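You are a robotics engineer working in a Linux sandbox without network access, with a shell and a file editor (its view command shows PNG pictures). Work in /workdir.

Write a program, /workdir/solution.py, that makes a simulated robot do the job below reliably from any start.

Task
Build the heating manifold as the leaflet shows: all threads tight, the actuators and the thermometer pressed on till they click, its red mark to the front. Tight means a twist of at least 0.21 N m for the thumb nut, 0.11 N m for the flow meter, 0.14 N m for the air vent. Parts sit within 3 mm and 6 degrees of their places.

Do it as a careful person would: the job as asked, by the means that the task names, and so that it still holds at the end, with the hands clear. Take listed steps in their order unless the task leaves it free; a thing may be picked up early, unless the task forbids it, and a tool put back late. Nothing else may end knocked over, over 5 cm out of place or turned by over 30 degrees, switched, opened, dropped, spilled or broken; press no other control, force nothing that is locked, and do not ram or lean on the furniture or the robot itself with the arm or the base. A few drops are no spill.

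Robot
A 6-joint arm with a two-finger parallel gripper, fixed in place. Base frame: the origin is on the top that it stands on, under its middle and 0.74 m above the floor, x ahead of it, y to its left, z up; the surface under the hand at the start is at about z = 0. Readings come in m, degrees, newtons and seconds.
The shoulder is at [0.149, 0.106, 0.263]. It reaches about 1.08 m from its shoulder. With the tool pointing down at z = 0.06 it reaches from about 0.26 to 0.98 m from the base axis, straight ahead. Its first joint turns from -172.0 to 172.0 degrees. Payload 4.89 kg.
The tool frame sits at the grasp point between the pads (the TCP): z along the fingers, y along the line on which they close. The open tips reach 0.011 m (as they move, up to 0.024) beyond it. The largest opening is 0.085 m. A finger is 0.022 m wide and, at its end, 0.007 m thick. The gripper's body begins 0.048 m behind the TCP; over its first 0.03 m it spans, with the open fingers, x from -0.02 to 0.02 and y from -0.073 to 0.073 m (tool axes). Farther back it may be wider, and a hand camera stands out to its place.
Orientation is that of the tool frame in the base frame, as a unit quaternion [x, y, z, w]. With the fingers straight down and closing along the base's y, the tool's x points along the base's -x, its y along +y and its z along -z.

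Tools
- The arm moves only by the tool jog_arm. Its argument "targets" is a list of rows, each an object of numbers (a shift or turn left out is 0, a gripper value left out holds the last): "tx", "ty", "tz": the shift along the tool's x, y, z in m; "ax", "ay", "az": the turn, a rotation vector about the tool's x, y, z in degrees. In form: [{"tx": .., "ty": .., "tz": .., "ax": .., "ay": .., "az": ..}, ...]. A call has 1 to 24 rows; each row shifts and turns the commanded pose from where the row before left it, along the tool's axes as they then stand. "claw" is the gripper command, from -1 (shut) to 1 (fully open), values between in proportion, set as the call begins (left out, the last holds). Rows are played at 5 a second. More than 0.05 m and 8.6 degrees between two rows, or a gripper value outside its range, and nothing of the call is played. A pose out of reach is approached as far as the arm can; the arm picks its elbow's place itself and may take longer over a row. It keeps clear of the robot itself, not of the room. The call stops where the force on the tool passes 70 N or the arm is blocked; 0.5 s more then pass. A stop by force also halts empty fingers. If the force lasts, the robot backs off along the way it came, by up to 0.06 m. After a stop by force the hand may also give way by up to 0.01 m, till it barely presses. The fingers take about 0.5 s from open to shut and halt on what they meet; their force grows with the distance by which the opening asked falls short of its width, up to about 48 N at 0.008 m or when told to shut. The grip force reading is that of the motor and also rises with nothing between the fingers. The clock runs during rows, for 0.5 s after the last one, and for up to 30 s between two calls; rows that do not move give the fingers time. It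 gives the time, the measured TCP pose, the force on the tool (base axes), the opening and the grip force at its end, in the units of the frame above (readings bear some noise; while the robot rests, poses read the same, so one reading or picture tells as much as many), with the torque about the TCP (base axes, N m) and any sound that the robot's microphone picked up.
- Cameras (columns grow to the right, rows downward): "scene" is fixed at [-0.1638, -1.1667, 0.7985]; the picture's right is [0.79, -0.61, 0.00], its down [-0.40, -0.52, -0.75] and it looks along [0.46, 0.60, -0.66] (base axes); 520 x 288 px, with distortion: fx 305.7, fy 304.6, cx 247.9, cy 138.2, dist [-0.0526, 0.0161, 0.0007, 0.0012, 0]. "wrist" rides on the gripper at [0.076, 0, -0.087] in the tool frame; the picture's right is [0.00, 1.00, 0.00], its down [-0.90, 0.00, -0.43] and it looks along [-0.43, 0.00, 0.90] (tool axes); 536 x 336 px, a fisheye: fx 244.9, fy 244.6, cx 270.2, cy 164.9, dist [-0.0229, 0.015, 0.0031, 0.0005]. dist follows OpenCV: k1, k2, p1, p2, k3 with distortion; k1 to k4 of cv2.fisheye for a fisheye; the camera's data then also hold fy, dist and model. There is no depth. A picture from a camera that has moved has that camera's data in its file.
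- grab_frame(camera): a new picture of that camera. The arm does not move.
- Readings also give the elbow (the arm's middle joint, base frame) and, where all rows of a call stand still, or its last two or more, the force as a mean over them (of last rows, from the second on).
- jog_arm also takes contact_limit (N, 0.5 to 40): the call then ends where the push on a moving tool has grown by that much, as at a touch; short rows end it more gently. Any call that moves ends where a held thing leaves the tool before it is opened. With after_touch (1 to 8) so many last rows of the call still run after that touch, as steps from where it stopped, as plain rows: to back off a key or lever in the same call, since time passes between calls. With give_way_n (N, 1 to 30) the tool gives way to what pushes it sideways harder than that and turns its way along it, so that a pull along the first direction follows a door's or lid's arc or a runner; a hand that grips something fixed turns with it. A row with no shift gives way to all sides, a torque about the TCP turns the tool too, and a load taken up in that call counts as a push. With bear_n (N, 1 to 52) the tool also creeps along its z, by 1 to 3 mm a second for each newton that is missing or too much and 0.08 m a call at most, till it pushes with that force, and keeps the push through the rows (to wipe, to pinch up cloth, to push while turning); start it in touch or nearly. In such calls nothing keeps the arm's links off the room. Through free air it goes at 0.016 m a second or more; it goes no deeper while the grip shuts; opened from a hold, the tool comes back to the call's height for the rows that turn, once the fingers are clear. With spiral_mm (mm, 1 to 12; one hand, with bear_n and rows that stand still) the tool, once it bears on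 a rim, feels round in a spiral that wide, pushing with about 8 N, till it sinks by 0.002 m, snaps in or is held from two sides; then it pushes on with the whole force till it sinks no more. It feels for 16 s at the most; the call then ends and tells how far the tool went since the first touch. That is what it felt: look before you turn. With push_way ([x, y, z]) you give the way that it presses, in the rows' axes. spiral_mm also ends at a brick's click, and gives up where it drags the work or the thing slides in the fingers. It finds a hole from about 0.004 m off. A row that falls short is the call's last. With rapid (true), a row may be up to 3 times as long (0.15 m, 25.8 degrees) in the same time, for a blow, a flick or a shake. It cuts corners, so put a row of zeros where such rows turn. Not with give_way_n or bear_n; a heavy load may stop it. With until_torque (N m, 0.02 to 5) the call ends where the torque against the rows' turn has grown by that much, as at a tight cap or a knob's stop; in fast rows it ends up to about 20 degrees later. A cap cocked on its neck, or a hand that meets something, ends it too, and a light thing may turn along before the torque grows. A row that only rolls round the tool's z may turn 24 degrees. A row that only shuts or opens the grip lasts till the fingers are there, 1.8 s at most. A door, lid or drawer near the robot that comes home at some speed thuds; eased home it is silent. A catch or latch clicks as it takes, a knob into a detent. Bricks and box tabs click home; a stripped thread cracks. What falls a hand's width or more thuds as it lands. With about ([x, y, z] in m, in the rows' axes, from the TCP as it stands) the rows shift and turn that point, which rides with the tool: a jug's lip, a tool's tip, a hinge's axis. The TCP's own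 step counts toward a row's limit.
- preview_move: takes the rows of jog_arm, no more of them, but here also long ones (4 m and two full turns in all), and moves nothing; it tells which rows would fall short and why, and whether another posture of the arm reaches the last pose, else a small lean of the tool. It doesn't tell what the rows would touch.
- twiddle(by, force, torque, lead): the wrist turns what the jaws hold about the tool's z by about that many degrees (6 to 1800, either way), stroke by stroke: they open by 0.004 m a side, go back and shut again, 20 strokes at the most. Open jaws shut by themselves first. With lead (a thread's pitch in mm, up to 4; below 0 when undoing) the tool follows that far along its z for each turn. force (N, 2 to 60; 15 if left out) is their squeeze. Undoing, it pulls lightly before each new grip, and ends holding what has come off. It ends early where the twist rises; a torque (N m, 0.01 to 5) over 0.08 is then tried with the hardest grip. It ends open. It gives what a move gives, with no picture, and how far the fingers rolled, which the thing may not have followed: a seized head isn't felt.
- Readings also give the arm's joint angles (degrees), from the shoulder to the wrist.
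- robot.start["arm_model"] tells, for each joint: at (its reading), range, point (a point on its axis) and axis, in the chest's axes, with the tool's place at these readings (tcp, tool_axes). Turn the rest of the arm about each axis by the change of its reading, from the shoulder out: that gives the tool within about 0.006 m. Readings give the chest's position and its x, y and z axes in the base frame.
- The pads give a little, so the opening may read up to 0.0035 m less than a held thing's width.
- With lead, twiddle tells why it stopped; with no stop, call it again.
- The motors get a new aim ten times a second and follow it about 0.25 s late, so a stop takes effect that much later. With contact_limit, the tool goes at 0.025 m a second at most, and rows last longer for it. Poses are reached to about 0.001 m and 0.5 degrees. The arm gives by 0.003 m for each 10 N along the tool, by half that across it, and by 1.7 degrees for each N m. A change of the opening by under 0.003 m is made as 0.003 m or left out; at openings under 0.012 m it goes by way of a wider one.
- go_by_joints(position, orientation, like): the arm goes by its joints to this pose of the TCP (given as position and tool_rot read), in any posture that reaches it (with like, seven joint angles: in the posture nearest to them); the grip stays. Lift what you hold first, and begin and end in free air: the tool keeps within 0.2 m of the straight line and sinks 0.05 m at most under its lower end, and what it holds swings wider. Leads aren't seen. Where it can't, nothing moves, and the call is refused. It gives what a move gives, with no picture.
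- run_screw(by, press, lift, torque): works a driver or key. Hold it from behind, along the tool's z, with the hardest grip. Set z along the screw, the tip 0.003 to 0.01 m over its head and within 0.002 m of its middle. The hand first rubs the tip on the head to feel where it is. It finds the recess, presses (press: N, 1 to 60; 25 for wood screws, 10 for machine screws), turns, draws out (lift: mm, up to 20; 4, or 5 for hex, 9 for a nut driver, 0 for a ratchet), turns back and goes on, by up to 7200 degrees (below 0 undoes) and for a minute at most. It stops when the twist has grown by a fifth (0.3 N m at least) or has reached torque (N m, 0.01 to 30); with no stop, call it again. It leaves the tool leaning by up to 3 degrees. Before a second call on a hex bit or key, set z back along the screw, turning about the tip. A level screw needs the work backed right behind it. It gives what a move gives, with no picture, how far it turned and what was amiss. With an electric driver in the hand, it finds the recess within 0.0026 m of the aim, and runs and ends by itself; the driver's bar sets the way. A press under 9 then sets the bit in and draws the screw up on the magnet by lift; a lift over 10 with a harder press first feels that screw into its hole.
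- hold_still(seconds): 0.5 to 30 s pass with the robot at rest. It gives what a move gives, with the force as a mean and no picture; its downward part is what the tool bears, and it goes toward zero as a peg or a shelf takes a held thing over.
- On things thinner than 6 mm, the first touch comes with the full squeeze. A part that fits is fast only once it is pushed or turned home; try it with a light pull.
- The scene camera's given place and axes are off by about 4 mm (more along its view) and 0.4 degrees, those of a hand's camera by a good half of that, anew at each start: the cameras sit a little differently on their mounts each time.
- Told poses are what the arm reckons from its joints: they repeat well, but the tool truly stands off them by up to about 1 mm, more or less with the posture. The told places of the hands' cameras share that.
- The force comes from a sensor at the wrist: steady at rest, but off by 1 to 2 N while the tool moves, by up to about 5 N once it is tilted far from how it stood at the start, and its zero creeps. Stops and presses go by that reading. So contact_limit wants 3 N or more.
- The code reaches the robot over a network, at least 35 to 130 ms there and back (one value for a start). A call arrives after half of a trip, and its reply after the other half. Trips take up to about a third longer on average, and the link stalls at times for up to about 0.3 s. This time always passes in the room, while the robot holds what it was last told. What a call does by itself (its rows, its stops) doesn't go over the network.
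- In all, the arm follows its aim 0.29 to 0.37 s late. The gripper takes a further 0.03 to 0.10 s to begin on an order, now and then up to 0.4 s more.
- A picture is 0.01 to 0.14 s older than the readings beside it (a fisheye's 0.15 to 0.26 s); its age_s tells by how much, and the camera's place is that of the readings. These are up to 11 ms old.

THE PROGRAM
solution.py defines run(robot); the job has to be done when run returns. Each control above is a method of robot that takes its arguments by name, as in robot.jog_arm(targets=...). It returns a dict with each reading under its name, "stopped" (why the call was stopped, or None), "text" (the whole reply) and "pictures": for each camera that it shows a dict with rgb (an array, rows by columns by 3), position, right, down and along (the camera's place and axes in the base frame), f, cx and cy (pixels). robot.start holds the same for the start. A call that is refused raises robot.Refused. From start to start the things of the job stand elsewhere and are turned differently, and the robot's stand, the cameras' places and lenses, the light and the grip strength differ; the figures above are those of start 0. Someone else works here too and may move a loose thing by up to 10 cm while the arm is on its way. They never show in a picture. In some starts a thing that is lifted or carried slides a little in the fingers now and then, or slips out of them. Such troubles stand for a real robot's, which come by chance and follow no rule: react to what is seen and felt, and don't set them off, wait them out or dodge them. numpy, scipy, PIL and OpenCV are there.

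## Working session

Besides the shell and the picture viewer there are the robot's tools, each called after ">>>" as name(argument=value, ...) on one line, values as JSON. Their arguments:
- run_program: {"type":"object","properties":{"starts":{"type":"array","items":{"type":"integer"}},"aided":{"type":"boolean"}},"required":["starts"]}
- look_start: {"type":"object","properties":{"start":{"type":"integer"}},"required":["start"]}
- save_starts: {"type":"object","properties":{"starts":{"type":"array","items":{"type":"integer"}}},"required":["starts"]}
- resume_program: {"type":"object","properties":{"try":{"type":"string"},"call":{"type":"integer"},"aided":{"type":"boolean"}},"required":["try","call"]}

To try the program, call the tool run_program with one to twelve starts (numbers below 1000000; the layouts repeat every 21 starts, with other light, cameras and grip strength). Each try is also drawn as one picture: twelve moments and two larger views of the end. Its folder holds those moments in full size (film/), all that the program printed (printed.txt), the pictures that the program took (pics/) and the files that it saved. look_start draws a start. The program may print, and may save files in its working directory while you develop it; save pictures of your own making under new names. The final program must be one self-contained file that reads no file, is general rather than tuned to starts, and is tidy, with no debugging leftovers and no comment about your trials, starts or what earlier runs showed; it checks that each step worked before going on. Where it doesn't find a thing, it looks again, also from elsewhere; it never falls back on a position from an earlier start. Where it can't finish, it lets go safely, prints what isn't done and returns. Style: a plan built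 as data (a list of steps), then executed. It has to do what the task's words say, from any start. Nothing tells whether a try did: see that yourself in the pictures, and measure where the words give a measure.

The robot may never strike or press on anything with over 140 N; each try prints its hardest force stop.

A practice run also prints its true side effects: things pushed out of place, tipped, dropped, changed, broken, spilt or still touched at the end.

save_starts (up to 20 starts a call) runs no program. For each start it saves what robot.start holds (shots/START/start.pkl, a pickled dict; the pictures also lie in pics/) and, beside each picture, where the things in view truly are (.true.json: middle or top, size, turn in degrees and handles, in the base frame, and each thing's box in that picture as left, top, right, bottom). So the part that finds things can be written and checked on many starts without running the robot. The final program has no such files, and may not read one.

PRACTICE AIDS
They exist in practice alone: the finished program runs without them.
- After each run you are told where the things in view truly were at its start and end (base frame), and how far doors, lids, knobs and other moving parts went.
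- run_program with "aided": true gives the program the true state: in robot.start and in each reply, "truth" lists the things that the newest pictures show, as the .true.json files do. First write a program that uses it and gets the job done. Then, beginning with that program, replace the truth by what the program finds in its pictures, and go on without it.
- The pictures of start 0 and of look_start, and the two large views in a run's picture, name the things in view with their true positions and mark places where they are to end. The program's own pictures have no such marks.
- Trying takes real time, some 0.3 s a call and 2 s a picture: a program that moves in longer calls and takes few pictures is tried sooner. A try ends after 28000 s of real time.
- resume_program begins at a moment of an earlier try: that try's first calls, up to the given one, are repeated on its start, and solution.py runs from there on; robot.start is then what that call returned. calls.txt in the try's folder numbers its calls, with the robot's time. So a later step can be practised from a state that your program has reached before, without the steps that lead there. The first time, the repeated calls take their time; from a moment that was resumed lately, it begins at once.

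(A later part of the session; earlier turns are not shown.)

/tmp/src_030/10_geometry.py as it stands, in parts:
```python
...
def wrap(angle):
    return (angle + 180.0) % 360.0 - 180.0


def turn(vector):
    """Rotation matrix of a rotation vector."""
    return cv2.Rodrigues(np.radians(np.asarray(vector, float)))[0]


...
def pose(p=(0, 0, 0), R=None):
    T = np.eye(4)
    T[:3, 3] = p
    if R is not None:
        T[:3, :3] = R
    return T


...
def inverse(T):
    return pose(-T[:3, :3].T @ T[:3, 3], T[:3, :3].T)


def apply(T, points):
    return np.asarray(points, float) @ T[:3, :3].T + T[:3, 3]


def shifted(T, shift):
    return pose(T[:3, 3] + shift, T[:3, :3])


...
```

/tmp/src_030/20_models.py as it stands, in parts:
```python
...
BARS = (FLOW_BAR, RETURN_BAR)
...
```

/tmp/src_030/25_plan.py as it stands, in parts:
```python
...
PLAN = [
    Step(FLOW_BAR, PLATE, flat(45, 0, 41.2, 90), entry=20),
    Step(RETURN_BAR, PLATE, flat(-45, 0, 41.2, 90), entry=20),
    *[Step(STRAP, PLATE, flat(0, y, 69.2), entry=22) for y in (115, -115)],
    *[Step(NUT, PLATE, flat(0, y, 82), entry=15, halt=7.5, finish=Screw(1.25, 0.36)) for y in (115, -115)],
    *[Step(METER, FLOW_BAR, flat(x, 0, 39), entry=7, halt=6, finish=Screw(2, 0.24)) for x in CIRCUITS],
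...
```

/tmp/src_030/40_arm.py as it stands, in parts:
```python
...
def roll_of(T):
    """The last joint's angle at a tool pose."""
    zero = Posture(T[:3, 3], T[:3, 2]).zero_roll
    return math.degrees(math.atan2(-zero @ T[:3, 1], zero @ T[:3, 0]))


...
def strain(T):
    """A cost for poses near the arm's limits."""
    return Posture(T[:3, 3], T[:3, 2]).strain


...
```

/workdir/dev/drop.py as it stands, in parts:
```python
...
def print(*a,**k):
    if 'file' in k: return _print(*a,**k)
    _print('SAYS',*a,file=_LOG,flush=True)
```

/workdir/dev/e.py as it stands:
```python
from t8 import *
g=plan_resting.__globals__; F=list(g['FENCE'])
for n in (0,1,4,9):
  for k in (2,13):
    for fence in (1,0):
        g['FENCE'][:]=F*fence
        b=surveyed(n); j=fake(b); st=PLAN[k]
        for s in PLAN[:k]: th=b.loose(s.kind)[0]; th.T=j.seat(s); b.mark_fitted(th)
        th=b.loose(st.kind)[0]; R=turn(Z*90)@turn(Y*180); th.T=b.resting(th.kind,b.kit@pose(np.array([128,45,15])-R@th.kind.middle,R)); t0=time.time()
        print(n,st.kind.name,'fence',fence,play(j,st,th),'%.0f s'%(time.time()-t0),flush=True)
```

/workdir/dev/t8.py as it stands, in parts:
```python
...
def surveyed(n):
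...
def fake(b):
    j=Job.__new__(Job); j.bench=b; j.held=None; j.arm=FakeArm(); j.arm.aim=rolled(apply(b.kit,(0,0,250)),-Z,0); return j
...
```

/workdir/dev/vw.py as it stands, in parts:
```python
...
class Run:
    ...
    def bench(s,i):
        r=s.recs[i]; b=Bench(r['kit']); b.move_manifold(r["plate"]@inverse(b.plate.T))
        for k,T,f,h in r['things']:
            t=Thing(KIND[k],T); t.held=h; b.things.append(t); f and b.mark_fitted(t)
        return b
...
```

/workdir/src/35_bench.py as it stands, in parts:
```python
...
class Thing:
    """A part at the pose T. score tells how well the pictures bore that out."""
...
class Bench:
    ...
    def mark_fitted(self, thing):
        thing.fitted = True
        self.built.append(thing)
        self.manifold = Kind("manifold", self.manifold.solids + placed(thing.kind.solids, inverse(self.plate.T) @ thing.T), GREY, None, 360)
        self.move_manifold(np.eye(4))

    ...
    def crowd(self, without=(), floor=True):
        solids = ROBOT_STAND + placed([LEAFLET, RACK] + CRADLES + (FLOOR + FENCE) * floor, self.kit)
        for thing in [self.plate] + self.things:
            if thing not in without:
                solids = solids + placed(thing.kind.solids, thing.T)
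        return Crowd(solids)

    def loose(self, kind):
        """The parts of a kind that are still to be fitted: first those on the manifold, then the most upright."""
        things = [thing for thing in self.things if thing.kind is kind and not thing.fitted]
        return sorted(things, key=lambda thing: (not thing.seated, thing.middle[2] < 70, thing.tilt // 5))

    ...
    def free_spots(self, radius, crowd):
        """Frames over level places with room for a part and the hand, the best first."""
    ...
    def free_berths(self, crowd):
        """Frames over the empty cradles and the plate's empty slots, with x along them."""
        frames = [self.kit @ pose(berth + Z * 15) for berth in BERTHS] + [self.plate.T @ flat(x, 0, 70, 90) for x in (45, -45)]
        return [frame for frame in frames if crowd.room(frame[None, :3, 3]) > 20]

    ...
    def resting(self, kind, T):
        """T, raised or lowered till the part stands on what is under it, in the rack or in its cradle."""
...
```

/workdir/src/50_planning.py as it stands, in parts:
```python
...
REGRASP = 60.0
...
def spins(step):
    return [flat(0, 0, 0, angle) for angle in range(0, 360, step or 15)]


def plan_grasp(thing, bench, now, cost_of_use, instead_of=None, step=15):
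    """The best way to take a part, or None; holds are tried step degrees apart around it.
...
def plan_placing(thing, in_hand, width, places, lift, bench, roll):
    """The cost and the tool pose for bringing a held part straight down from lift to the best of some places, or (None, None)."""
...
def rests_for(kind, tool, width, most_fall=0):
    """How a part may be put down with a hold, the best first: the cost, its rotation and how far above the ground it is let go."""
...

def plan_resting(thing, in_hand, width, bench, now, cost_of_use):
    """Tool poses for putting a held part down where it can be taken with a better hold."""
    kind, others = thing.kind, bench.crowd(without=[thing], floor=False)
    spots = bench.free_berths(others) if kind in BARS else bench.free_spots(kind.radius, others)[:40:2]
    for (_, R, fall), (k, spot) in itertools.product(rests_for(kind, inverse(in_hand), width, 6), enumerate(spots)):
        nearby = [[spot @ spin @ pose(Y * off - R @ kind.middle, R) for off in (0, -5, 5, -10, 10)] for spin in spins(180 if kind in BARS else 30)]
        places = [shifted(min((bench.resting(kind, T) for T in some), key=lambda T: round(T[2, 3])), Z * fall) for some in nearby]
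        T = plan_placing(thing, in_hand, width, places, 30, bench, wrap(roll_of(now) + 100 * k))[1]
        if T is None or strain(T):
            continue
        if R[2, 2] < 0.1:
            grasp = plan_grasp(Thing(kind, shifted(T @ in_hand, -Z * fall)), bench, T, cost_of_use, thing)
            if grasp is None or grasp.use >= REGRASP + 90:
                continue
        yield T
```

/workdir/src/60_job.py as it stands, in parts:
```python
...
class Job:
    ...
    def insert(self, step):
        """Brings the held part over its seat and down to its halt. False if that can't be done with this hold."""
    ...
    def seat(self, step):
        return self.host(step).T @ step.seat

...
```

```bash
cd /workdir; cat src/40_arm.py; cat dev/t1.py | head -30
```

```text
# ---------------------------------------------------------------- the arm

SHOULDER = np.array([60.0, 0.0, 263.0])
SIDE_STEP, WRIST_STEP, HAND_LENGTH = 134.0, 100.0, 242.0
SPAN = (168.0, 806.0)
MAX_ROLL = 160.0
PATIENCE = 3600.0


class Posture:
    """How the arm stands when its TCP is at p and the fingers point along way."""

    def __init__(self, p, way):
        wrist = p - HAND_LENGTH * way - SHOULDER
        first = math.atan2(wrist[1], wrist[0]) - math.asin(min(1.0, SIDE_STEP / math.hypot(wrist[0], wrist[1])))
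        out, left = np.array([math.cos(first), math.sin(first), 0]), np.array([-math.sin(first), math.cos(first), 0])
        step = unit(np.array([-way[2] * left[1], way[2] * left[0], way[0] * left[1] - way[1] * left[0]]))
        joint = wrist - WRIST_STEP * step
        self.zero_roll = -step
        self.links = SHOULDER + np.array([wrist, (wrist + joint) / 2, joint, joint - left * SIDE_STEP / 2, joint - left * SIDE_STEP])
        from_pole, span = math.degrees(first) + 103 + 0.02 * max(0, wrist @ out - 300), math.hypot(joint @ out, joint[2])
        self.possible = from_pole > 0 and joint @ out > 60 and SPAN[0] < span < SPAN[1]
        self.strain = 3 * max(0, 8 - from_pole) + 0.3 * max(0, SPAN[0] + 25 - span, span + 25 - SPAN[1])


def roll_of(T):
    """The last joint's angle at a tool pose."""
    zero = Posture(T[:3, 3], T[:3, 2]).zero_roll
    return math.degrees(math.atan2(-zero @ T[:3, 1], zero @ T[:3, 0]))


def rolled(p, way, roll):
    """The tool pose at p that points along way with the last joint at roll."""
    x = turn(way * roll) @ Posture(p, way).zero_roll
    return pose(p, np.array([x, np.cross(way, x), way]).T)


def in_reach(T):
    return Posture(T[:3, 3], T[:3, 2]).possible


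def strain(T):
    """A cost for poses near the arm's limits."""
    return Posture(T[:3, 3], T[:3, 2]).strain


def alike(A, B, distance, angle):
    return np.linalg.norm((A - B)[:3, 3]) < distance and np.linalg.norm(turn_of(A[:3, :3].T @ B[:3, :3])) < angle


def reachable(T):
    return in_reach(T) and abs(roll_of(T)) <= MAX_ROLL


def between(A, B, shares):
    """Poses on the straight line from A to B; the last joint turns the way that keeps it in its range."""
    first, last, tilt = roll_of(A), roll_of(B), turn_of(swing(A[:3, 2], B[:3, 2]))
    return [rolled(A[:3, 3] + s * (B - A)[:3, 3], turn(s * tilt) @ A[:3, 2], first + s * (last - first)) for s in shares]


def glide(A, B, step=46.0, bend=8.0):
    """Poses that lead from A to B by no more than a step and a bend at a time."""
    count = max(1, math.ceil(np.linalg.norm(B[:3, 3] - A[:3, 3]) / step))
    while True:
        poses = between(A, B, np.linspace(0, 1, count + 1))
        most = max(np.linalg.norm(turn_of(a[:3, :3].T @ b[:3, :3])) for a, b in zip(poses, poses[1:]))
        if most <= bend:
            return poses[1:]
        count = math.ceil(count * most / bend)


def rows_through(start, poses):
    steps = [inverse(a) @ b for a, b in zip([start] + poses, poses)]
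    return [dict(zip(("tx", "ty", "tz", "ax", "ay", "az"), np.round(np.r_[step[:3, 3] / 1000, turn_of(step[:3, :3])], 7).tolist()))
            for step in steps]


class Setback(Exception):
    """Something did not go as planned; the step may be tried anew."""


class NoWay(Setback):
    """The arm can't get to a pose."""


class Bumped(Setback):
    """The arm met something on its way."""


class Missed(Setback):
    """A part could not be taken."""


class Jammed(Setback):
    """A part does not go down onto its seat."""


class Loose(Setback):
    """A part on its seat could not be made fast."""


class OutOfTime(Exception):
    """The job has taken far longer than it should."""


class Arm:
    """The robot's controls in mm and degrees, with the commanded pose kept track of."""

    def __init__(self, robot):
        self.robot = robot
        self.mount, self.gains = np.eye(4), np.ones(3)
        self.sounds, self.deadline = "", robot.start["clock"] + PATIENCE
        self._note(robot.start)
        self.aim = self.T

    def _note(self, reply):
        self.reply = reply
        self.T = pose(np.array(reply["position"]) * 1000, Rotation.from_quat(reply["tool_rot"]).as_matrix())
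        self.opening, self.squeeze = reply["opening"] * 1000, reply["grip_force"]
        self.force = np.array(reply.get("mean force", reply["force"]), float)
        self.sounds += str(reply.get("heard", ""))
        if reply["clock"] > self.deadline:
            self.deadline = math.inf
            raise OutOfTime("the time is up")
        return reply

    def twiddle(self, **arguments):
        reply = self._note(self.robot.twiddle(**arguments))
        self.aim = self.T
        return reply

    def can_follow(self, poses):
        some = [poses[k] for k in np.unique(np.linspace(0, len(poses) - 1, 24).round().astype(int))]
        return "fall short" not in self.robot.preview_move(targets=rows_through(self.aim, some))["text"]

    def jog(self, poses, opening=None, **options):
        """Plays a row for each pose. Returns why it stopped early, or None."""
        if opening is not None:
            options["claw"] = float(np.clip(opening / 42.5 - 1, -1, 1))
        for first in range(0, len(poses), 24):
            some = poses[first:first + 24]
            reply = self._note(self.robot.jog_arm(targets=rows_through(self.aim, some), **options))
            stopped = reply["stopped"] or ("out of reach" if "out of reach" in reply["text"] else None)
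            self.aim = self.T if stopped or "bear_n" in options else some[-1]
            if stopped and "left the tool" in stopped:
                raise Setback("it slipped out of the fingers")
            if stopped:
                return stopped

    def follow(self, poses, opening=None, rest=1):
        stopped = self.jog(poses + [poses[-1]] * rest, opening)
        if stopped:
            raise Bumped("the arm " + stopped)

    def steer(self, T):
        """Goes to T from where the tool really stands."""
        self.aim = self.T
        self.follow(glide(self.aim, T, step=15))

    def withdraw(self, T):
        """Goes straight to T; after a push, that takes a second go."""
        self.follow(glide(self.aim, T, step=15))
        if np.linalg.norm((self.T - T)[:3, 3]) > 2:
            self.steer(T)

    def feel_to(self, T, step=2.5, limit=5):
        """Moves to T till there is a touch, and tells whether there was one."""
        return bool(self.jog(glide(self.aim, T, step, 3) + [T], contact_limit=limit))

    def back_off(self, by):
        """Rises at least that far from where the tool stands."""
        self.aim, goal = self.T, self.T[2, 3] + by
        for _ in range(3):
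            if self.T[2, 3] < goal:
                self.follow([shifted(self.aim, Z * (goal + 0.4 - self.T[2, 3]))])

    def advance(self, goal, way, free, beyond=0.0, point=(0, 0, 0)):
        """Feels its way along a line to goal and beyond. Returns how far short of goal it ends.

        Up to free mm before goal, it pauses to steer a point of the tool onto its line."""
        for left in free + np.array([6.5, 3.5, 1.5, 0]):
            self.aim = self.T
            touched = self.feel_to(shifted(goal, -way * left), 5)
            if touched or np.linalg.norm(np.cross(apply(goal, point) - apply(self.T, point), way)) < 0.35:
                break
        if not touched:
            self.feel_to(shifted(self.aim, way * ((goal - self.T)[:3, 3] @ way + beyond)))
        return (goal - self.T)[:3, 3] @ way

    def roll_to(self, roll):
        """Turns the last joint alone."""
        by = roll - roll_of(self.aim)
        self.follow([self.aim @ flat(0, 0, 0, by * s) for s in np.linspace(0, 1, math.ceil(abs(by) / 23.5) + 2)[1:]])

    def swing_to(self, angle):
        """Turns the first joint alone."""
        by = angle - self.reply["joint angles"][0]
        self.follow([flat(*SHOULDER, by * s) @ pose(-SHOULDER) @ self.aim for s in np.linspace(0, 1, math.ceil(abs(by) / 2.5) + 2)[1:]], rest=0)

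    def press(self, force, **options):
        """Pushes straight down with a force."""
        return self.jog([self.aim] * 5, bear_n=force, push_way=(-self.aim[2, :3]).tolist(), **options)

    def feel_round(self, width):
        """Feels for a hole in a spiral, and tells whether the held part is in one."""
        return "sank" in (self.press(10, spiral_mm=width) or "")

    def claw(self, opening):
        self.jog([self.aim] * 2, opening)

    def grips(self):
        return self.squeeze > 8

    def holds(self, width):
        return self.grips() and -4.5 < self.opening - width < 2.5

    def look(self):
        return View(self.robot.grab_frame(camera="wrist")["pictures"]["wrist"], self.mount, self.gains, self.T, self.opening)
from data import *
WANT={FLOW_BAR:1,RETURN_BAR:1,STRAP:2,NUT:2,METER:3,LOCK_RING:3,VENT:1,THERMOMETER:1,ADAPTER:3,ACTUATOR:3}
def report(b,T,only_bad=True):
    out=[]
    for th in b.things:
        c=[t for t in T if t['name']==th.kind.name]; mid=th.middle
        if th.kind in(FLOW_BAR,RETURN_BAR): mid=apply(th.T,(10,0,17))
        t=min(c,key=lambda t:np.linalg.norm(np.array(t['centre'])*1000-mid)) if c else None
        d=np.linalg.norm(np.array(t['centre'])*1000-mid) if t else 99
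        out.append('%s %.2f %s'%(th.kind.name[:6] if th.kind is not FLOW_BAR else 'fbar',getattr(th,'score',0),('d%.0f'%d+(' t%.0f/%.0f'%(th.tilt,t['tilt']) if th.tilt>2 or t['tilt']>2 else '')) if d<25 else str(np.round(apply(inverse(b.kit),mid)).astype(int))+' t%.0f'%th.tilt))
    return out
if __name__=='__main__':
  for n in map(int,sys.argv[1:]):
    s=load(n);K,M=cal[n];T=truths(s); t0=time.time()
    P=find_plate([mkview(s[0])]); t1=time.time()
    V=[mkview(r,M) for r in s[1:10]]; b=Bench(K); b.search(V,WANT)
    print(n,"plate",None if P is None else np.round(np.r_[(inverse(K)@P)[:2,3],heading((inverse(K)@P)[:3,0])],1),"%.1f %.1f"%(t1-t0,time.time()-t1),len(b.things),[k.name for k in WANT if sum(t.kind is k for t in b.things)<WANT[k]],"min",[(k.name[:7],round(float(min([t.score for t in b.things if t.kind is k]+[1])),2)) for k in (FLOW_BAR,METER,VENT)]," | ".join(x for x in report(b,T) if not(x[-2:] in("d0","d1","d2") or " t0" in x[-3:])))
```

```bash
cd /workdir/dev; export OMP_NUM_THREADS=1 OPENBLAS_NUM_THREADS=1; cat > e2.py <<'E'
from t8 import *
for n in (0,9):
    b=surveyed(n); j=fake(b); st=PLAN[2]
    for s in PLAN[:2]: th=b.loose(s.kind)[0]; th.T=j.seat(s); b.mark_fitted(th)
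    th=b.loose(st.kind)[0]; use=functools.partial(j.cost_of_use,st,th)
    spots=b.free_spots(th.kind.radius,b.crowd(without=[th],floor=False)); print(n,len(spots)); t0=time.time()
    for i,sp in enumerate(spots[::4]):
        ok=[]
        for a in range(0,180,30):
            R=turn(Z*a)@turn(Y*180); T=b.resting(th.kind,sp@pose(-R@th.kind.middle,R))
            g=plan_grasp(Thing(th.kind,T),b,j.arm.aim,use,th)
            if g and g.use<REGRASP+90: ok.append((a,int(g.use)))
        print(i*4,np.round(apply(inverse(b.kit),sp[:3,3]))[:2],ok,'%.0f'%(time.time()-t0),flush=True)
E
timeout 500 python e2.py
```

```text
0 21
0 [-300. -225.] [] 1
4 [250. 475.] [] 2
8 [-300. -300.] [] 3
12 [  0. 250.] [(60, 138)] 4
16 [-300. -350.] [] 5
20 [  0. 300.] [(60, 138)] 6
9 59
0 [-300.    0.] [(30, 138), (60, 138), (90, 138), (120, 138), (150, 138)] 2
4 [-300.   25.] [(30, 138), (60, 138), (90, 138), (120, 138), (150, 138)] 4
8 [-275.    0.] [(30, 138), (60, 138), (90, 138), (120, 138), (150, 138)] 6
12 [-300.   75.] [(60, 138), (90, 138), (120, 138), (150, 138)] 8
16 [-275.  125.] [(60, 138), (90, 138), (120, 138), (150, 138)] 9
20 [-275.  150.] [(60, 138), (90, 138), (120, 138), (150, 138)] 11
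24 [250. 450.] [] 13
28 [250. 500.] [(120, 138)] 15
32 [250. 375.] [] 17
36 [-300. -150.] [(0, 138), (30, 138), (60, 138)] 19
40 [-275. -125.] [(0, 138), (30, 138), (60, 138), (90, 138)] 21
44 [-275. -150.] [(0, 138), (30, 138), (60, 138)] 23
48 [-300. -350.] [(0, 138), (30, 138), (150, 138)] 24
52 [-300. -225.] [(0, 138), (30, 138), (60, 138), (150, 138)] 26
56 [-275. -400.] [(0, 138), (30, 138)] 28
```

```bash
cd /workdir; cat dev/ed.py; cat > /tmp/p.py <<'E'
import sys; sys.path.insert(0,'dev')
from ed import *
s=open('src/50_planning.py').read()
i=s.index('def plan_resting(')
s=s[:i]+'''def plan_resting(thing, in_hand, width, bench, now, cost_of_use):
    """Tool poses for putting a held part down where it can be taken with a better hold."""
    kind, others = thing.kind, bench.crowd(without=[thing], floor=False)
    spots = bench.free_berths(others) if kind in BARS else bench.free_spots(kind.radius, others)
    for (_, R, fall), (k, spot) in itertools.product(rests_for(kind, inverse(in_hand), width, 6), enumerate(spots[::len(spots) // 24 + 1])):
        nearby = [[spot @ spin @ pose(Y * off - R @ kind.middle, R) for off in (0, -5, 5, -10, 10)] for spin in spins(180 if kind in BARS else 30)]
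        places = [shifted(min((bench.resting(kind, T) for T in some), key=lambda T: round(T[2, 3])), Z * fall) for some in nearby]
        stays_down = R[2, 2] < 0.1  # then its heading decides how it can be taken next
        for some in [[place] for place in places] if stays_down else [places]:
            T = plan_placing(thing, in_hand, width, some, 30, bench, wrap(roll_of(now) + 100 * k))[1]
            if T is None or strain(T):
                continue
            grasp = stays_down and plan_grasp(Thing(kind, shifted(T @ in_hand, -Z * fall)), bench, T, cost_of_use, thing)
            if not stays_down or grasp and grasp.use < REGRASP + 90:
                yield T
                break
'''
open('src/50_planning.py','w').write(s)
E
python /tmp/p.py; dev/mk.sh; cd dev; export OMP_NUM_THREADS=1 OPENBLAS_NUM_THREADS=1; sed -i 's/for fence in (1,0)/for fence in (1,)/' e.py; timeout 550 python e.py
```

```text
def sub(f,a,b):
    f='/workdir/src/'+f.removesuffix('.py')+'.py' if '/' not in f else f
    s=open(f).read(); assert s.count(a)==1,(f,s.count(a),a); open(f,'w').write(s.replace(a,b,1))
def cut(f,a,b,new):
    """replace from the start of a up to the start of b"""
    f='/workdir/src/'+f.removesuffix('.py')+'.py' if '/' not in f else f
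    s=open(f).read(); assert s.count(a)==1,(f,s.count(a),a); i=s.index(a); j=len(s) if b is None else s.index(b,i); open(f,'w').write(s[:i]+new+s[j:])
0 clamp strap fence 1  t180 l180 c186/240 rest t180 [  0. 250.] t180 l120 c167/138 rest t60 [-300. -225.] 27 s
0 thermometer fence 1  t180 l135 c141/153 rest t75 [-225.  -50.] t75 l30 c30/108 rest t44 [-225.  -50.] 4 s
1 clamp strap fence 1  t180 l180 c186/240 rest t180 [  0. 250.] t180 l120 c167/138 NOSKIRT rest t60 [250. 475.] 6 s
1 thermometer fence 1  t180 l135 c141/153 rest t75 [-225. -100.] t75 l30 c30/108 rest t44 [-225. -100.] 4 s
4 clamp strap fence 1  t180 l180 c186/240 rest t180 [ -0. 250.] t180 l120 c167/138 rest t60 [250. 500.] 9 s
4 thermometer fence 1  t180 l135 c141/153 rest t75 [-225.  -50.] t75 l30 c30/108 rest t44 [-225.  -50.] 5 s
9 clamp strap fence 1  t180 l180 c186/240 rest t180 [-300.    0.] t180 l120 c152/138 rest t60 [-300.    0.] 2 s
9 thermometer fence 1  t180 l135 c141/153 rest t75 [-225.    0.] t75 l50 c50/106 rest t44 [-225.    0.] 9 s
```

```bash
cd /workdir/dev; export OMP_NUM_THREADS=1 OPENBLAS_NUM_THREADS=1; (timeout 560 python t8.py 0 1 2 3 4 5 6 7 8 9 > /tmp/a.txt 2>&1 &) ; timeout 560 python t8.py 10 11 12 13 14 15 16 17 18 19 > /tmp/b.txt 2>&1; sleep 20; cat /tmp/a.txt /tmp/b.txt | cut -c1-330
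```

```text
0 5 s clamp  t0 l20 c26/2 | thumb  t17 l40 c40/72 rest t0 [  0. 250.]
1 5 s clamp  t0 l30 c30/2 | lock r t90 l60 c60/1 NOSKIRT
2 5 s clamp  t0 l30 c30/1 | clamp  t8 l0 c28/3
3 5 s clamp  t0 l20 c26/2 | lock r t84 l60 c60/4 | adapte t0 l30 c45/69 rest t0 [-225.  -50.]
4 5 s clamp  t0 l20 c26/2 | thumb  t71 l75 c108/104 rest t30 [ -0. 250.]
5 8 s clamp  t3 l30 c36/2 | clamp  t11 l6 c30/2 | thumb  t40 l60 c60/78 rest t0 [ -0. 250.] | thumb  t71 l50 c50/75 rest t0 [ -0. 250.]
6 5 s clamp  t0 l20 c26/2 | adapte t28 l40 c40/72 rest t0 [-225.  -50.]
7 5 s clamp  t4 l30 c36/2 | valve  t0 l30 c30/0
8 5 s clamp  t0 l20 c26/2 | thumb  t0 l30 c30/69 rest t0 [  0. 250.]
9 7 s clamp  t11 l12 c36/2 | lock r t0 l40 c55/4
10 4 s clamp  t0 l20 c26/2 | clamp  t0 l0 c22/2 | valve  t0 l30 c30/0
11 5 s clamp  t0 l30 c30/1 | thumb  t58 l40 c40/72 rest t0 [225. 325.]
12 4 s clamp  t5 l30 c48/2
13 4 s clamp  t9 l12 c24/2
14 4 s lock r t88 l50 c50/1
15 4 s clamp  t0 l30 c30/2 | lock r t90 l60 c60/4
16 5 s clamp  t12 l12 c36/2
17 7 s clamp  t0 l20 c26/2 | thumb  t0 l20 c35/0 | lock r t87 l90 c90/150 rest t90 [-225.  -50.] t90 l50 c65/4
18 7 s clamp  t0 l20 c26/2 | clamp  t6 l0 c22/2 | lock r t88 l40 c40/10 | lock r t87 l90 c112/150 rest t90 [-225.    0.] t90 l60 c60/4
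19 4 s clamp  t0 l30 c30/2 | thumb  t90 l75 c93/93 rest t15 [  0. 250.]
```

```bash
cd /workdir/dev; cat t24.py | head -40; cat drop.py; cat dbg.py
```

```text
from t8 import *
from vw import Run
for name,i,k in (('030_start78',107,8),('030_start73',None,2),('028_start55',None,2)):
    R=Run(name); i=i or max(n for n,r in enumerate(R.recs) if r['step'] in(2,3) and r['who'].startswith('fetch')); k=R.recs[i]['step']; b=R.bench(i); j=fake(b); j.setbacks=Counter(); st=PLAN[k]
    if k==8: b.things=[t for t in b.things if t.kind is not STRAP or t.fitted]
    th=min(b.loose(st.kind),key=lambda t:np.linalg.norm(t.middle-b.kit[:3,3])); K=inverse(b.kit); t0=time.time()
    print(name,np.round(apply(K,th.middle)),'t%.0f'%th.tilt,'grasp',j.best_grasp(st,th) is not None,'%.1f s'%(time.time()-t0)); t0=time.time()
    p=plan_push(th,b,j.arm.aim,functools.partial(j.cost_of_use,st,th)); print('  push',p and [np.round(apply(K,p[0][:3,3])),np.round(K[:3,:3]@p[1])],p and np.round((K@p[0])[:3,2],2),'%.1f s'%(time.time()-t0))
    if p: th.T=shifted(th.T,p[1]); print('  ',route(j,shifted(p[0],Z*40),0),play(j,st,th))
# practice only: lets parts go while they are carried
DROP=dict(p=1,steps=(0,1,2,3,4,5,6,7,8,9,10,11,12,13,13,14,15,16,17,18,19),last=19,over=0.2,most=10,fails=2,seed=1,flip=0.25)
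_D={'rng':None,'done':set(),'count':0}
_follow=Arm.follow
def _f(self,poses,opening=None,rest=1):
    j=_S['job']; names=[f.name for f in traceback.extract_stack()]
    if j and j.held and names[-3:-1]==['insert','travel'] and len(poses)>8 and _S['step'] in _D['steps'] and _S['step'] not in _D['done']:
        _D['done'].add(_S['step'])
        over=_D['rng'].random()<DROP['over']
        ks=[k for k in range(1,len(poses)-1) if not over or (np.abs(_kit(poses[k][:3,3])[:2])<(110,160)).all()]
        if ks and _D['rng'].random()<DROP['p']:
            k=int(_D['rng'].choice(ks)); self.jog(poses[:k])
            try: self.jog(poses[k:k+2],j.width+14)
            except Setback: pass
            log('DROPPED',j.held.kind.name,k,len(poses),_r(_kit(self.T[:3,3]),0)); _D['n']=_S['step']
            self.claw(j.width-j.held.kind.squeeze); raise Setback('dropped')
    return _follow(self,poses,opening,rest)
Arm.follow=_f
ATTEMPTS=7
def _flip(job,step):
    th=job.bench.loose(STRAP)[0]; F=pose(STRAP.middle,turn(X*180))@pose(-STRAP.middle); old=Bench.refresh; log('STEP 30 flip'); _S['step']=3
    def lie(s,t,v):
        t.T=t.T@F; ok=old(s,t,v); t.T=t.T@F; return ok
    try:
        for _ in range(3):
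            th.T=th.T@F; Bench.refresh=lie; g=job.approach(step,th); Bench.refresh=old
            if g is None: th.T=th.T@F; return
            job.take(th,g); job.put_down(step); th.T=th.T@F
            if g.grip.lean==120: th.T=th.T@F; return
    except Setback as e: log('flip failed',e)
    finally: Bench.refresh=old
def _run(robot):
    _D['rng']=np.random.default_rng(int(robot.start['pictures']['wrist']['rgb'].sum())+DROP['seed'])
    _D['steps']=_D['rng'].permutation(DROP['steps'])[:DROP['most']].tolist()
    job=Job(robot); job.survey(PARTS,job.find_kit()); failed=set(); out=[]
    job.arm.deadline=3000
    try:
      for k,step in enumerate(PLAN[:min(DROP['last'],max(_D['steps']))+1]):
        if {4:2,5:3,9:6,10:7,11:8,17:14,18:15,19:16}.get(k) in failed or failed&{0,1} or len(failed)>=DROP['fails']: continue
        try:
            if k==3 and _D['rng'].random()<DROP['flip']: _flip(job,step); out.append('flip')
            job.do(step); ok=True
        except (Setback,robot.Refused) as e:
            ok=False; failed.add(k); log('FAILED',k,e); job.stand_clear(step)
        if _D.get('n')==k or not ok: out.append('%d%s%s'%(k,'d'*(_D.get('n')==k),'+' if ok else '-FAIL'))
    except OutOfTime: out.append('time')
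    job.stand_clear(None); _print(' '.join(out))
_p2=print
def print(*a,**k):
    if 'file' in k: return _print(*a,**k)
    _print('SAYS',*a,file=_LOG,flush=True)
import re,pickle,time,sys,traceback
PATIENCE=3000
_LOG=open('log.txt','w'); _VIEWS=[]; _S={'calls':0,'job':None,'truth':[]}
_SKIP=('clock','position','tool_rot','force','moment','opening','grip_force','joint angles','elbow','joints allow','chest','mean force')
def log(*a): print(*a,file=_LOG,flush=True)
def _r(v,n=1): return np.round(np.asarray(v,float),n).tolist()
def _kit(p): return apply(inverse(_S['job'].bench.kit),p) if _S['job'] and _S['job'].bench else p
def _who(): return '>'.join(f.name for f in traceback.extract_stack() if f.filename.endswith('solution.py') and f.name in _NAMES)
_NAMES={k for c in (Job,Arm) for k in vars(c)}-{'do','attempt','_note','jog','__init__'}
_note0=Arm._note
def _n(self,reply):
    _note0(self,reply); _S['calls']+=1
    if _S['calls']>4000: raise SystemError('too many calls')
    t=' ; '.join(l for l in reply['text'].split('\n') if not l.startswith(_SKIP+('stops so far',))).replace("the force on the tool changed by as much as was asked; the commanded pose now lies on the row's line, as far along as the tool got",'touch')
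    log(' #%d t%.0f'%(_S['calls']-1,reply['clock']),_who(),_r(_kit(self.T[:3,3])),'r%.0f l%.0f'%(roll_of(self.T),angle_between(self.T[:3,2],-Z)),'F',_r(self.force,0),'w%.1f/%.0f'%(self.opening,self.squeeze),t)
    return reply
Arm._note=_n
_cf=Arm.can_follow
def _c(self,poses):
    _S['calls']+=1; some = [poses[k] for k in np.unique(np.linspace(0, len(poses) - 1, 24).round().astype(int))]
    t=self.robot.preview_move(targets=rows_through(self.aim, some))["text"]
    if "fall short" in t: log('  PREVIEW',_r(poses[-1][:3,3],0),_r(poses[-1][:3,2],2),re.sub(r'(\d+, )+','..',t)[:130])
    return "fall short" not in t
Arm.can_follow=_c
def _l(self):
    r=self.robot.grab_frame(camera='wrist'); _S['calls']+=1; _S['truth']=r.get('truth',[]); j=_S['job']; p=dict(r['pictures']['wrist']); p['rgb']=None
    _VIEWS.append(dict(who=_who(),call=_S['calls']-1,pic=p,tool=self.T,opening=self.opening,mount=self.mount,gains=self.gains,truth=_S['truth'],step=_S.get('step'),
        kit=j.bench and j.bench.kit,plate=j.bench and j.bench.plate.T,things=j.bench and [(t.kind.name,t.T,t.fitted,t is j.held) for t in j.bench.things],in_hand=j.in_hand if j.held else None))
    log(' #%d look %d'%(_S['calls']-1,len(_VIEWS)-1),_who())
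    _S['view']=View(r['pictures']['wrist'],self.mount,self.gains,self.T,self.opening); return _S['view']
Arm.look=_l
def _true(kind,T):
    mid=apply(T,(10,0,16.9) if kind in BARS else kind.middle); c=[t for t in _S['truth'] if t['name']==kind.name]
    if not c: return 'no truth'
    t=min(c,key=lambda t:np.linalg.norm(np.array(t['centre'])*1000-mid))
    return 'true-est %s tilt %.0f/%s'%(_r(np.array(t['centre'])*1000-mid),angle_between(T[:3,2],Z),t['tilt'])
def _after(cls,name,f):
    old=getattr(cls,name)
    def new(self,*a,**k):
        out=old(self,*a,**k); f(self,out,*a,**k); return out
    setattr(cls,name,new)
_after(Job,'__init__',lambda s,o,*a:_S.update(job=s))
_after(Bench,'refresh',lambda s,o,th,v:log('  refresh',th.kind.name,'%.2f'%getattr(th,'score',0),_r(_kit(th.middle),0),_true(th.kind,th.T)))
_after(Bench,'search',lambda s,o,v,w,*a,**k:log('  search',len(v),'missing',[k.name for k in s.missing(w)],' | '.join('%s %.2f %s t%.0f'%(t.kind.name[:6],getattr(t,'score',0),_r(_kit(t.middle),0),t.tilt) for t in s.things if t.kind in w and not t.fitted)))
_after(Job,'find_kit',lambda s,o:log('  kit',_r(s.bench.kit[:3,3]),'%.2f'%heading(s.bench.kit[:3,0]),'mount',_r(s.arm.mount[:3,3]),_r(turn_of(s.arm.mount[:3,:3]),2)))
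_after(Job,'take',lambda s,o,th,g:log('  took lean',g.grip.lean,'cost',g.grip.cost,'in hand',_r(s.in_hand[:3,3])))
_after(Job,'check_hold',lambda s,o,v:log('  hold',_r(s.in_hand[:3,3]),'lean %.1f'%angle_between(s.in_hand[:3,2],-Z),_true(s.held.kind,v.tool@s.in_hand)))
_after(Bench,'track_manifold',lambda s,o,v,h,held:log('  host',o,_r(_kit(h.T[:3,3]),2),'%.2f'%wrap(heading(h.T[:3,0])-heading(s.kit[:3,0])),_true(h.kind,h.T)))
def _mark(s,th):
    return ''
    if th.kind is not THERMOMETER: return ''
    M=toward_mark(_S['view'],th.T); m='mark %s'%(M if M is None else '%.1f'%wrap(180+heading(M[:3,0])-heading(s.bench.plate.T[:3,0]))); print(m); return m
_after(Job,'confirm',lambda s,o,st,th:log('  confirm %.2f'%th.score,_true(th.kind,th.T),_mark(s,th)))
_after(Bench,'newcomer',lambda s,o,k,c:log('  newcomer',[_r(_kit(p),0) for p in o]))
_after(Bench,'is_bare',lambda s,o,*a:o and log('  bare'))
_after(Bench,'sits',lambda s,o,th,*a:o or log('  sits no %.2f'%th.score))
_do=Job.do
def _d(self,step):
    _S['step']=[k for k,s in enumerate(PLAN) if s is step][0]; log('STEP',_S['step'],step.kind.name,'cpu %.0f'%time.process_time()); return _do(self,step)
Job.do=_d
_print=print
def print(*a,**k):
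    if 'file' not in k: _print('SAYS',*a,file=_LOG,flush=True); a=('[%s #%d]'%(_S.get('step'),_S['calls']),)+a
    _print(*a,**k)
_run=run
def run(robot):
    try: _run(robot)
    finally:
        pickle.dump(_VIEWS,open('views.pkl','wb')); print('cpu %.0f'%time.process_time())
```

```bash
cd /workdir; cat src/10_geometry.py; cd dev; export OMP_NUM_THREADS=1 OPENBLAS_NUM_THREADS=1; (timeout 500 python mock.py 0 1 > /tmp/m1.txt 2>&1; timeout 500 python mock.py 0.1 23 > /tmp/m2.txt 2>&1) &
```

```text
# ---------------------------------------------------------------- geometry
# Lengths are in mm and angles in degrees. A pose is a 4 x 4 matrix.

X, Y, Z = np.eye(3)
RED, BLUE, BRASS, GREY, ANY, WOOD = range(6)


def unit(v):
    return v / np.maximum(np.linalg.norm(v, axis=-1, keepdims=True), 1e-9)


def wrap(angle):
    return (angle + 180.0) % 360.0 - 180.0


def turn(vector):
    """Rotation matrix of a rotation vector."""
    return cv2.Rodrigues(np.radians(np.asarray(vector, float)))[0]


def turn_of(R):
    return Rotation.from_matrix(R).as_rotvec(degrees=True)


def angle_between(a, b):
    return math.degrees(math.acos(np.clip(unit(a) @ unit(b), -1, 1)))


def swing(a, b):
    """The least rotation that takes direction a to direction b."""
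    axis = np.cross(a, b)
    if np.linalg.norm(axis) < 1e-9:
        axis = np.cross(a, X if abs(unit(a)[0]) < 0.9 else Y)
    return turn(unit(axis) * angle_between(a, b))


def heading(v):
    return math.degrees(math.atan2(v[1], v[0]))


def pose(p=(0, 0, 0), R=None):
    T = np.eye(4)
    T[:3, 3] = p
    if R is not None:
        T[:3, :3] = R
    return T


def flat(x, y, z, yaw=0.0):
    return pose((x, y, z), turn(Z * yaw))


def inverse(T):
    return pose(-T[:3, :3].T @ T[:3, 3], T[:3, :3].T)


def apply(T, points):
    return np.asarray(points, float) @ T[:3, :3].T + T[:3, 3]


def shifted(T, shift):
    return pose(T[:3, 3] + shift, T[:3, :3])


def nudged(T, step):
    """T after a shift and a turn about its own origin, both in the outer frame's axes."""
    return pose(T[:3, 3] + step[:3], turn(step[3:6]) @ T[:3, :3])


def spread(a, b, gap):
    """Evenly spaced values strictly between a and b."""
    n = max(1, round(abs(b - a) / gap))
    return a + (np.arange(n) + 0.5) * (b - a) / n


def lattice(*ranges):
    """The points with whole coordinates in a box."""
    return np.array(list(itertools.product(*(range(low, high + 1) for low, high in ranges))), float)


def slab(origin, rays, low, high):
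    """Where rays enter and leave the layer low..high of one coordinate."""
    rays = np.where(np.abs(rays) < 1e-9, 1e-9, rays)
    a, b = (low - origin) / rays, (high - origin) / rays
    return np.minimum(a, b), np.maximum(a, b)


class Block:
    """A box. With drawn=False it hides and blocks things but lends no edges to a fit."""

    def __init__(self, xs, ys, zs, paint=ANY, drawn=True, at=None):
        self.low = np.array([min(xs), min(ys), min(zs)], float)
        self.high = np.array([max(xs), max(ys), max(zs)], float)
        self.paint, self.drawn = paint, drawn
        self.at = np.eye(4) if at is None else at

    def distance(self, points):
        out = np.maximum(self.low - points, points - self.high)
        return np.linalg.norm(np.maximum(out, 0), axis=-1) + np.minimum(out.max(-1), 0)

    def entry(self, eye, rays, shrink):
        shrink = np.minimum(shrink, (self.high - self.low) / 2)
        near, far = slab(eye, rays, self.low + shrink, self.high - shrink)
        near, far = near.max(-1), far.min(-1)
        return np.where((near < far) & (far > 0), near, np.inf)

    def edges(self, eye, gap):
        points, tangents = [], []
        for k in range(3):
            if self.high[k] - self.low[k] < 2:
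                continue
            along = spread(self.low[k] + 0.7, self.high[k] - 0.7, gap)
            i, j = (k + 1) % 3, (k + 2) % 3
            for a in {self.low[i], self.high[i]}:
                for b in {self.low[j], self.high[j]}:
                    line = np.empty((len(along), 3))
                    line[:, k], line[:, i], line[:, j] = along, a, b
                    points.append(line)
                    tangents.append(np.tile(np.eye(3)[k], (len(along), 1)))
        return np.vstack(points), np.vstack(tangents)

    def skin(self, gap):
        ticks = [np.linspace(a, b, max(2, math.ceil((b - a) / gap) + 1)) for a, b in zip(self.low, self.high)]
        grid = np.stack(np.meshgrid(*ticks), -1).reshape(-1, 3)
        return grid[self.distance(grid) > -1e-6]


class Underside(Block):
    """A face that lends its edges only to views from below."""

    def edges(self, eye, gap):
        return super().edges(eye, gap) if eye[2] < self.low[2] else (np.empty((0, 3)), np.empty((0, 3)))


class Round:
    """A cylinder or tube along z. rims tells which of its two ends show as edges."""

    def __init__(self, radius, zs, paint=ANY, bore=0.0, rims=(True, True), drawn=True, at=None):
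        self.radius, self.bore, self.zs = radius, bore, zs
        self.low, self.high = np.array([-radius, -radius, zs[0]]), np.array([radius, radius, zs[1]])
        self.paint, self.rims, self.drawn = paint, rims, drawn
        self.at = np.eye(4) if at is None else at

    def distance(self, points):
        side = np.hypot(points[..., 0], points[..., 1]) - self.radius
        end = np.maximum(self.zs[0] - points[..., 2], points[..., 2] - self.zs[1])
        return np.hypot(np.maximum(side, 0), np.maximum(end, 0)) + np.minimum(np.maximum(side, end), 0)

    def entry(self, eye, rays, shrink):
        a = rays[:, 0] ** 2 + rays[:, 1] ** 2 + 1e-12
        middle = -(rays[:, :2] @ eye[:2]) / a
        miss = eye[:2] @ eye[:2] - a * middle ** 2
        near, far = slab(eye[2], rays[:, 2], self.zs[0] + shrink, self.zs[1] - shrink)
        half = np.sqrt(np.maximum((self.radius - shrink) ** 2 - miss, 0) / a)
        near, far = np.maximum(near, middle - half), np.minimum(far, middle + half)
        if self.bore and shrink >= 0:
            half = np.sqrt(np.maximum((self.bore + shrink) ** 2 - miss, 0) / a)
            near = np.where(np.abs(near - middle) < half, middle + half, near)
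        return np.where((near < far) & (far > 0), near, np.inf)

    def edges(self, eye, gap):
        points, tangents = [np.empty((0, 3))], [np.empty((0, 3))]
        for z, shows in zip(self.zs, self.rims):
            for radius in (self.radius, self.bore):
                if shows and radius:
                    a = spread(0, 2 * np.pi, min(gap / radius, 0.4))
                    points.append(np.c_[radius * np.cos(a), radius * np.sin(a), np.full(len(a), z)])
                    tangents.append(np.c_[-np.sin(a), np.cos(a), 0 * a])
        off = math.hypot(eye[0], eye[1])
        if off > self.radius + 1 and self.zs[1] - self.zs[0] > 2.5:
            zs = spread(*self.zs, gap)
            for side in (-1, 1):
                a = math.atan2(eye[1], eye[0]) + side * math.acos(self.radius / off)
                points.append(np.c_[np.tile([self.radius * math.cos(a), self.radius * math.sin(a)], (len(zs), 1)), zs])
                tangents.append(np.tile(Z, (len(zs), 1)))
        return np.vstack(points), np.vstack(tangents)

    def skin(self, gap):
        a = spread(0, 2 * np.pi, min(gap / self.radius, 0.5))
        zs = np.linspace(*self.zs, max(2, math.ceil((self.zs[1] - self.zs[0]) / gap) + 1))
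        return np.vstack([np.c_[self.radius * np.cos(a), self.radius * np.sin(a), np.full(len(a), z)] for z in zs])


def placed(solids, T, drawn=True):
    """Copies of the solids, carried along by T."""
    out = [copy.copy(solid) for solid in solids]
    for solid in out:
        solid.at, solid.drawn = T @ solid.at, solid.drawn and drawn
    return out


def skin_of(solids, gap):
    return np.vstack([apply(solid.at, solid.skin(gap)) for solid in solids])


def first_hit(solids, eye, rays, shrink=0.0):
    """For each ray, how far off the first solid is and its index (-1 for none)."""
    depth, index = np.full(len(rays), np.inf), np.full(len(rays), -1)
    for k, solid in enumerate(solids):
        R = solid.at[:3, :3]
        t = solid.entry((eye - solid.at[:3, 3]) @ R, rays @ R, shrink)
        index[t < depth] = k
        depth = np.minimum(depth, t)
    return depth, index


class Crowd:
    """Many solids, with quick ways to single out those that matter."""

    def __init__(self, solids):
        self.solids = list(solids)
        middles = np.array([apply(solid.at, (solid.low + solid.high) / 2) for solid in self.solids])
        halves = np.array([np.abs(solid.at[:3, :3]) @ (solid.high - solid.low) / 2 for solid in self.solids])
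        self.low, self.high = middles - halves, middles + halves

    def _gaps(self, low, high):
        """For each solid, a lower bound on its distance from a box."""
        return np.linalg.norm(np.maximum(np.maximum(self.low - high, low - self.high), 0), axis=-1)

    def in_line(self, eye, point, radius):
        """The solids that may show in front of or behind a ball."""
        line = point + np.arange(-np.linalg.norm(point - eye), 120, 20)[:, None, None] * unit(point - eye)
        return [self.solids[k] for k in np.flatnonzero(self._gaps(line, line).min(0) < radius + 10)]

    def _distances(self, k, points):
        solid = self.solids[k]
        return solid.distance((points - solid.at[:3, 3]) @ solid.at[:3, :3])

    def room(self, points):
        """For each point, its distance from the nearest solid."""
        return np.min([self._distances(k, points) for k in range(len(self.solids))], axis=0)

    def tops(self, points, below):
        """For each point, the top of the highest solid over or under it that ends below some height."""
        heights = np.zeros(len(points))
        near = np.all((self.low < points.max(0))[:, :2] & (self.high > points.min(0))[:, :2], axis=1)
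        for k in np.flatnonzero(near & (self.high[:, 2] < below)):
            over = self._distances(k, points * (1, 1, 0) + Z * self.high[k, 2]) < 0.2
            heights = np.maximum(heights, over * self.high[k, 2])
        return heights

    def clearance(self, points, enough):
        """The least distance between the points and the solids, up to enough."""
        gaps = self._gaps(points.min(0), points.max(0))
        for k in np.argsort(gaps):
            if gaps[k] > max(enough, 0):
                break
            enough = min(enough, self._distances(k, points).min())
        return enough
```

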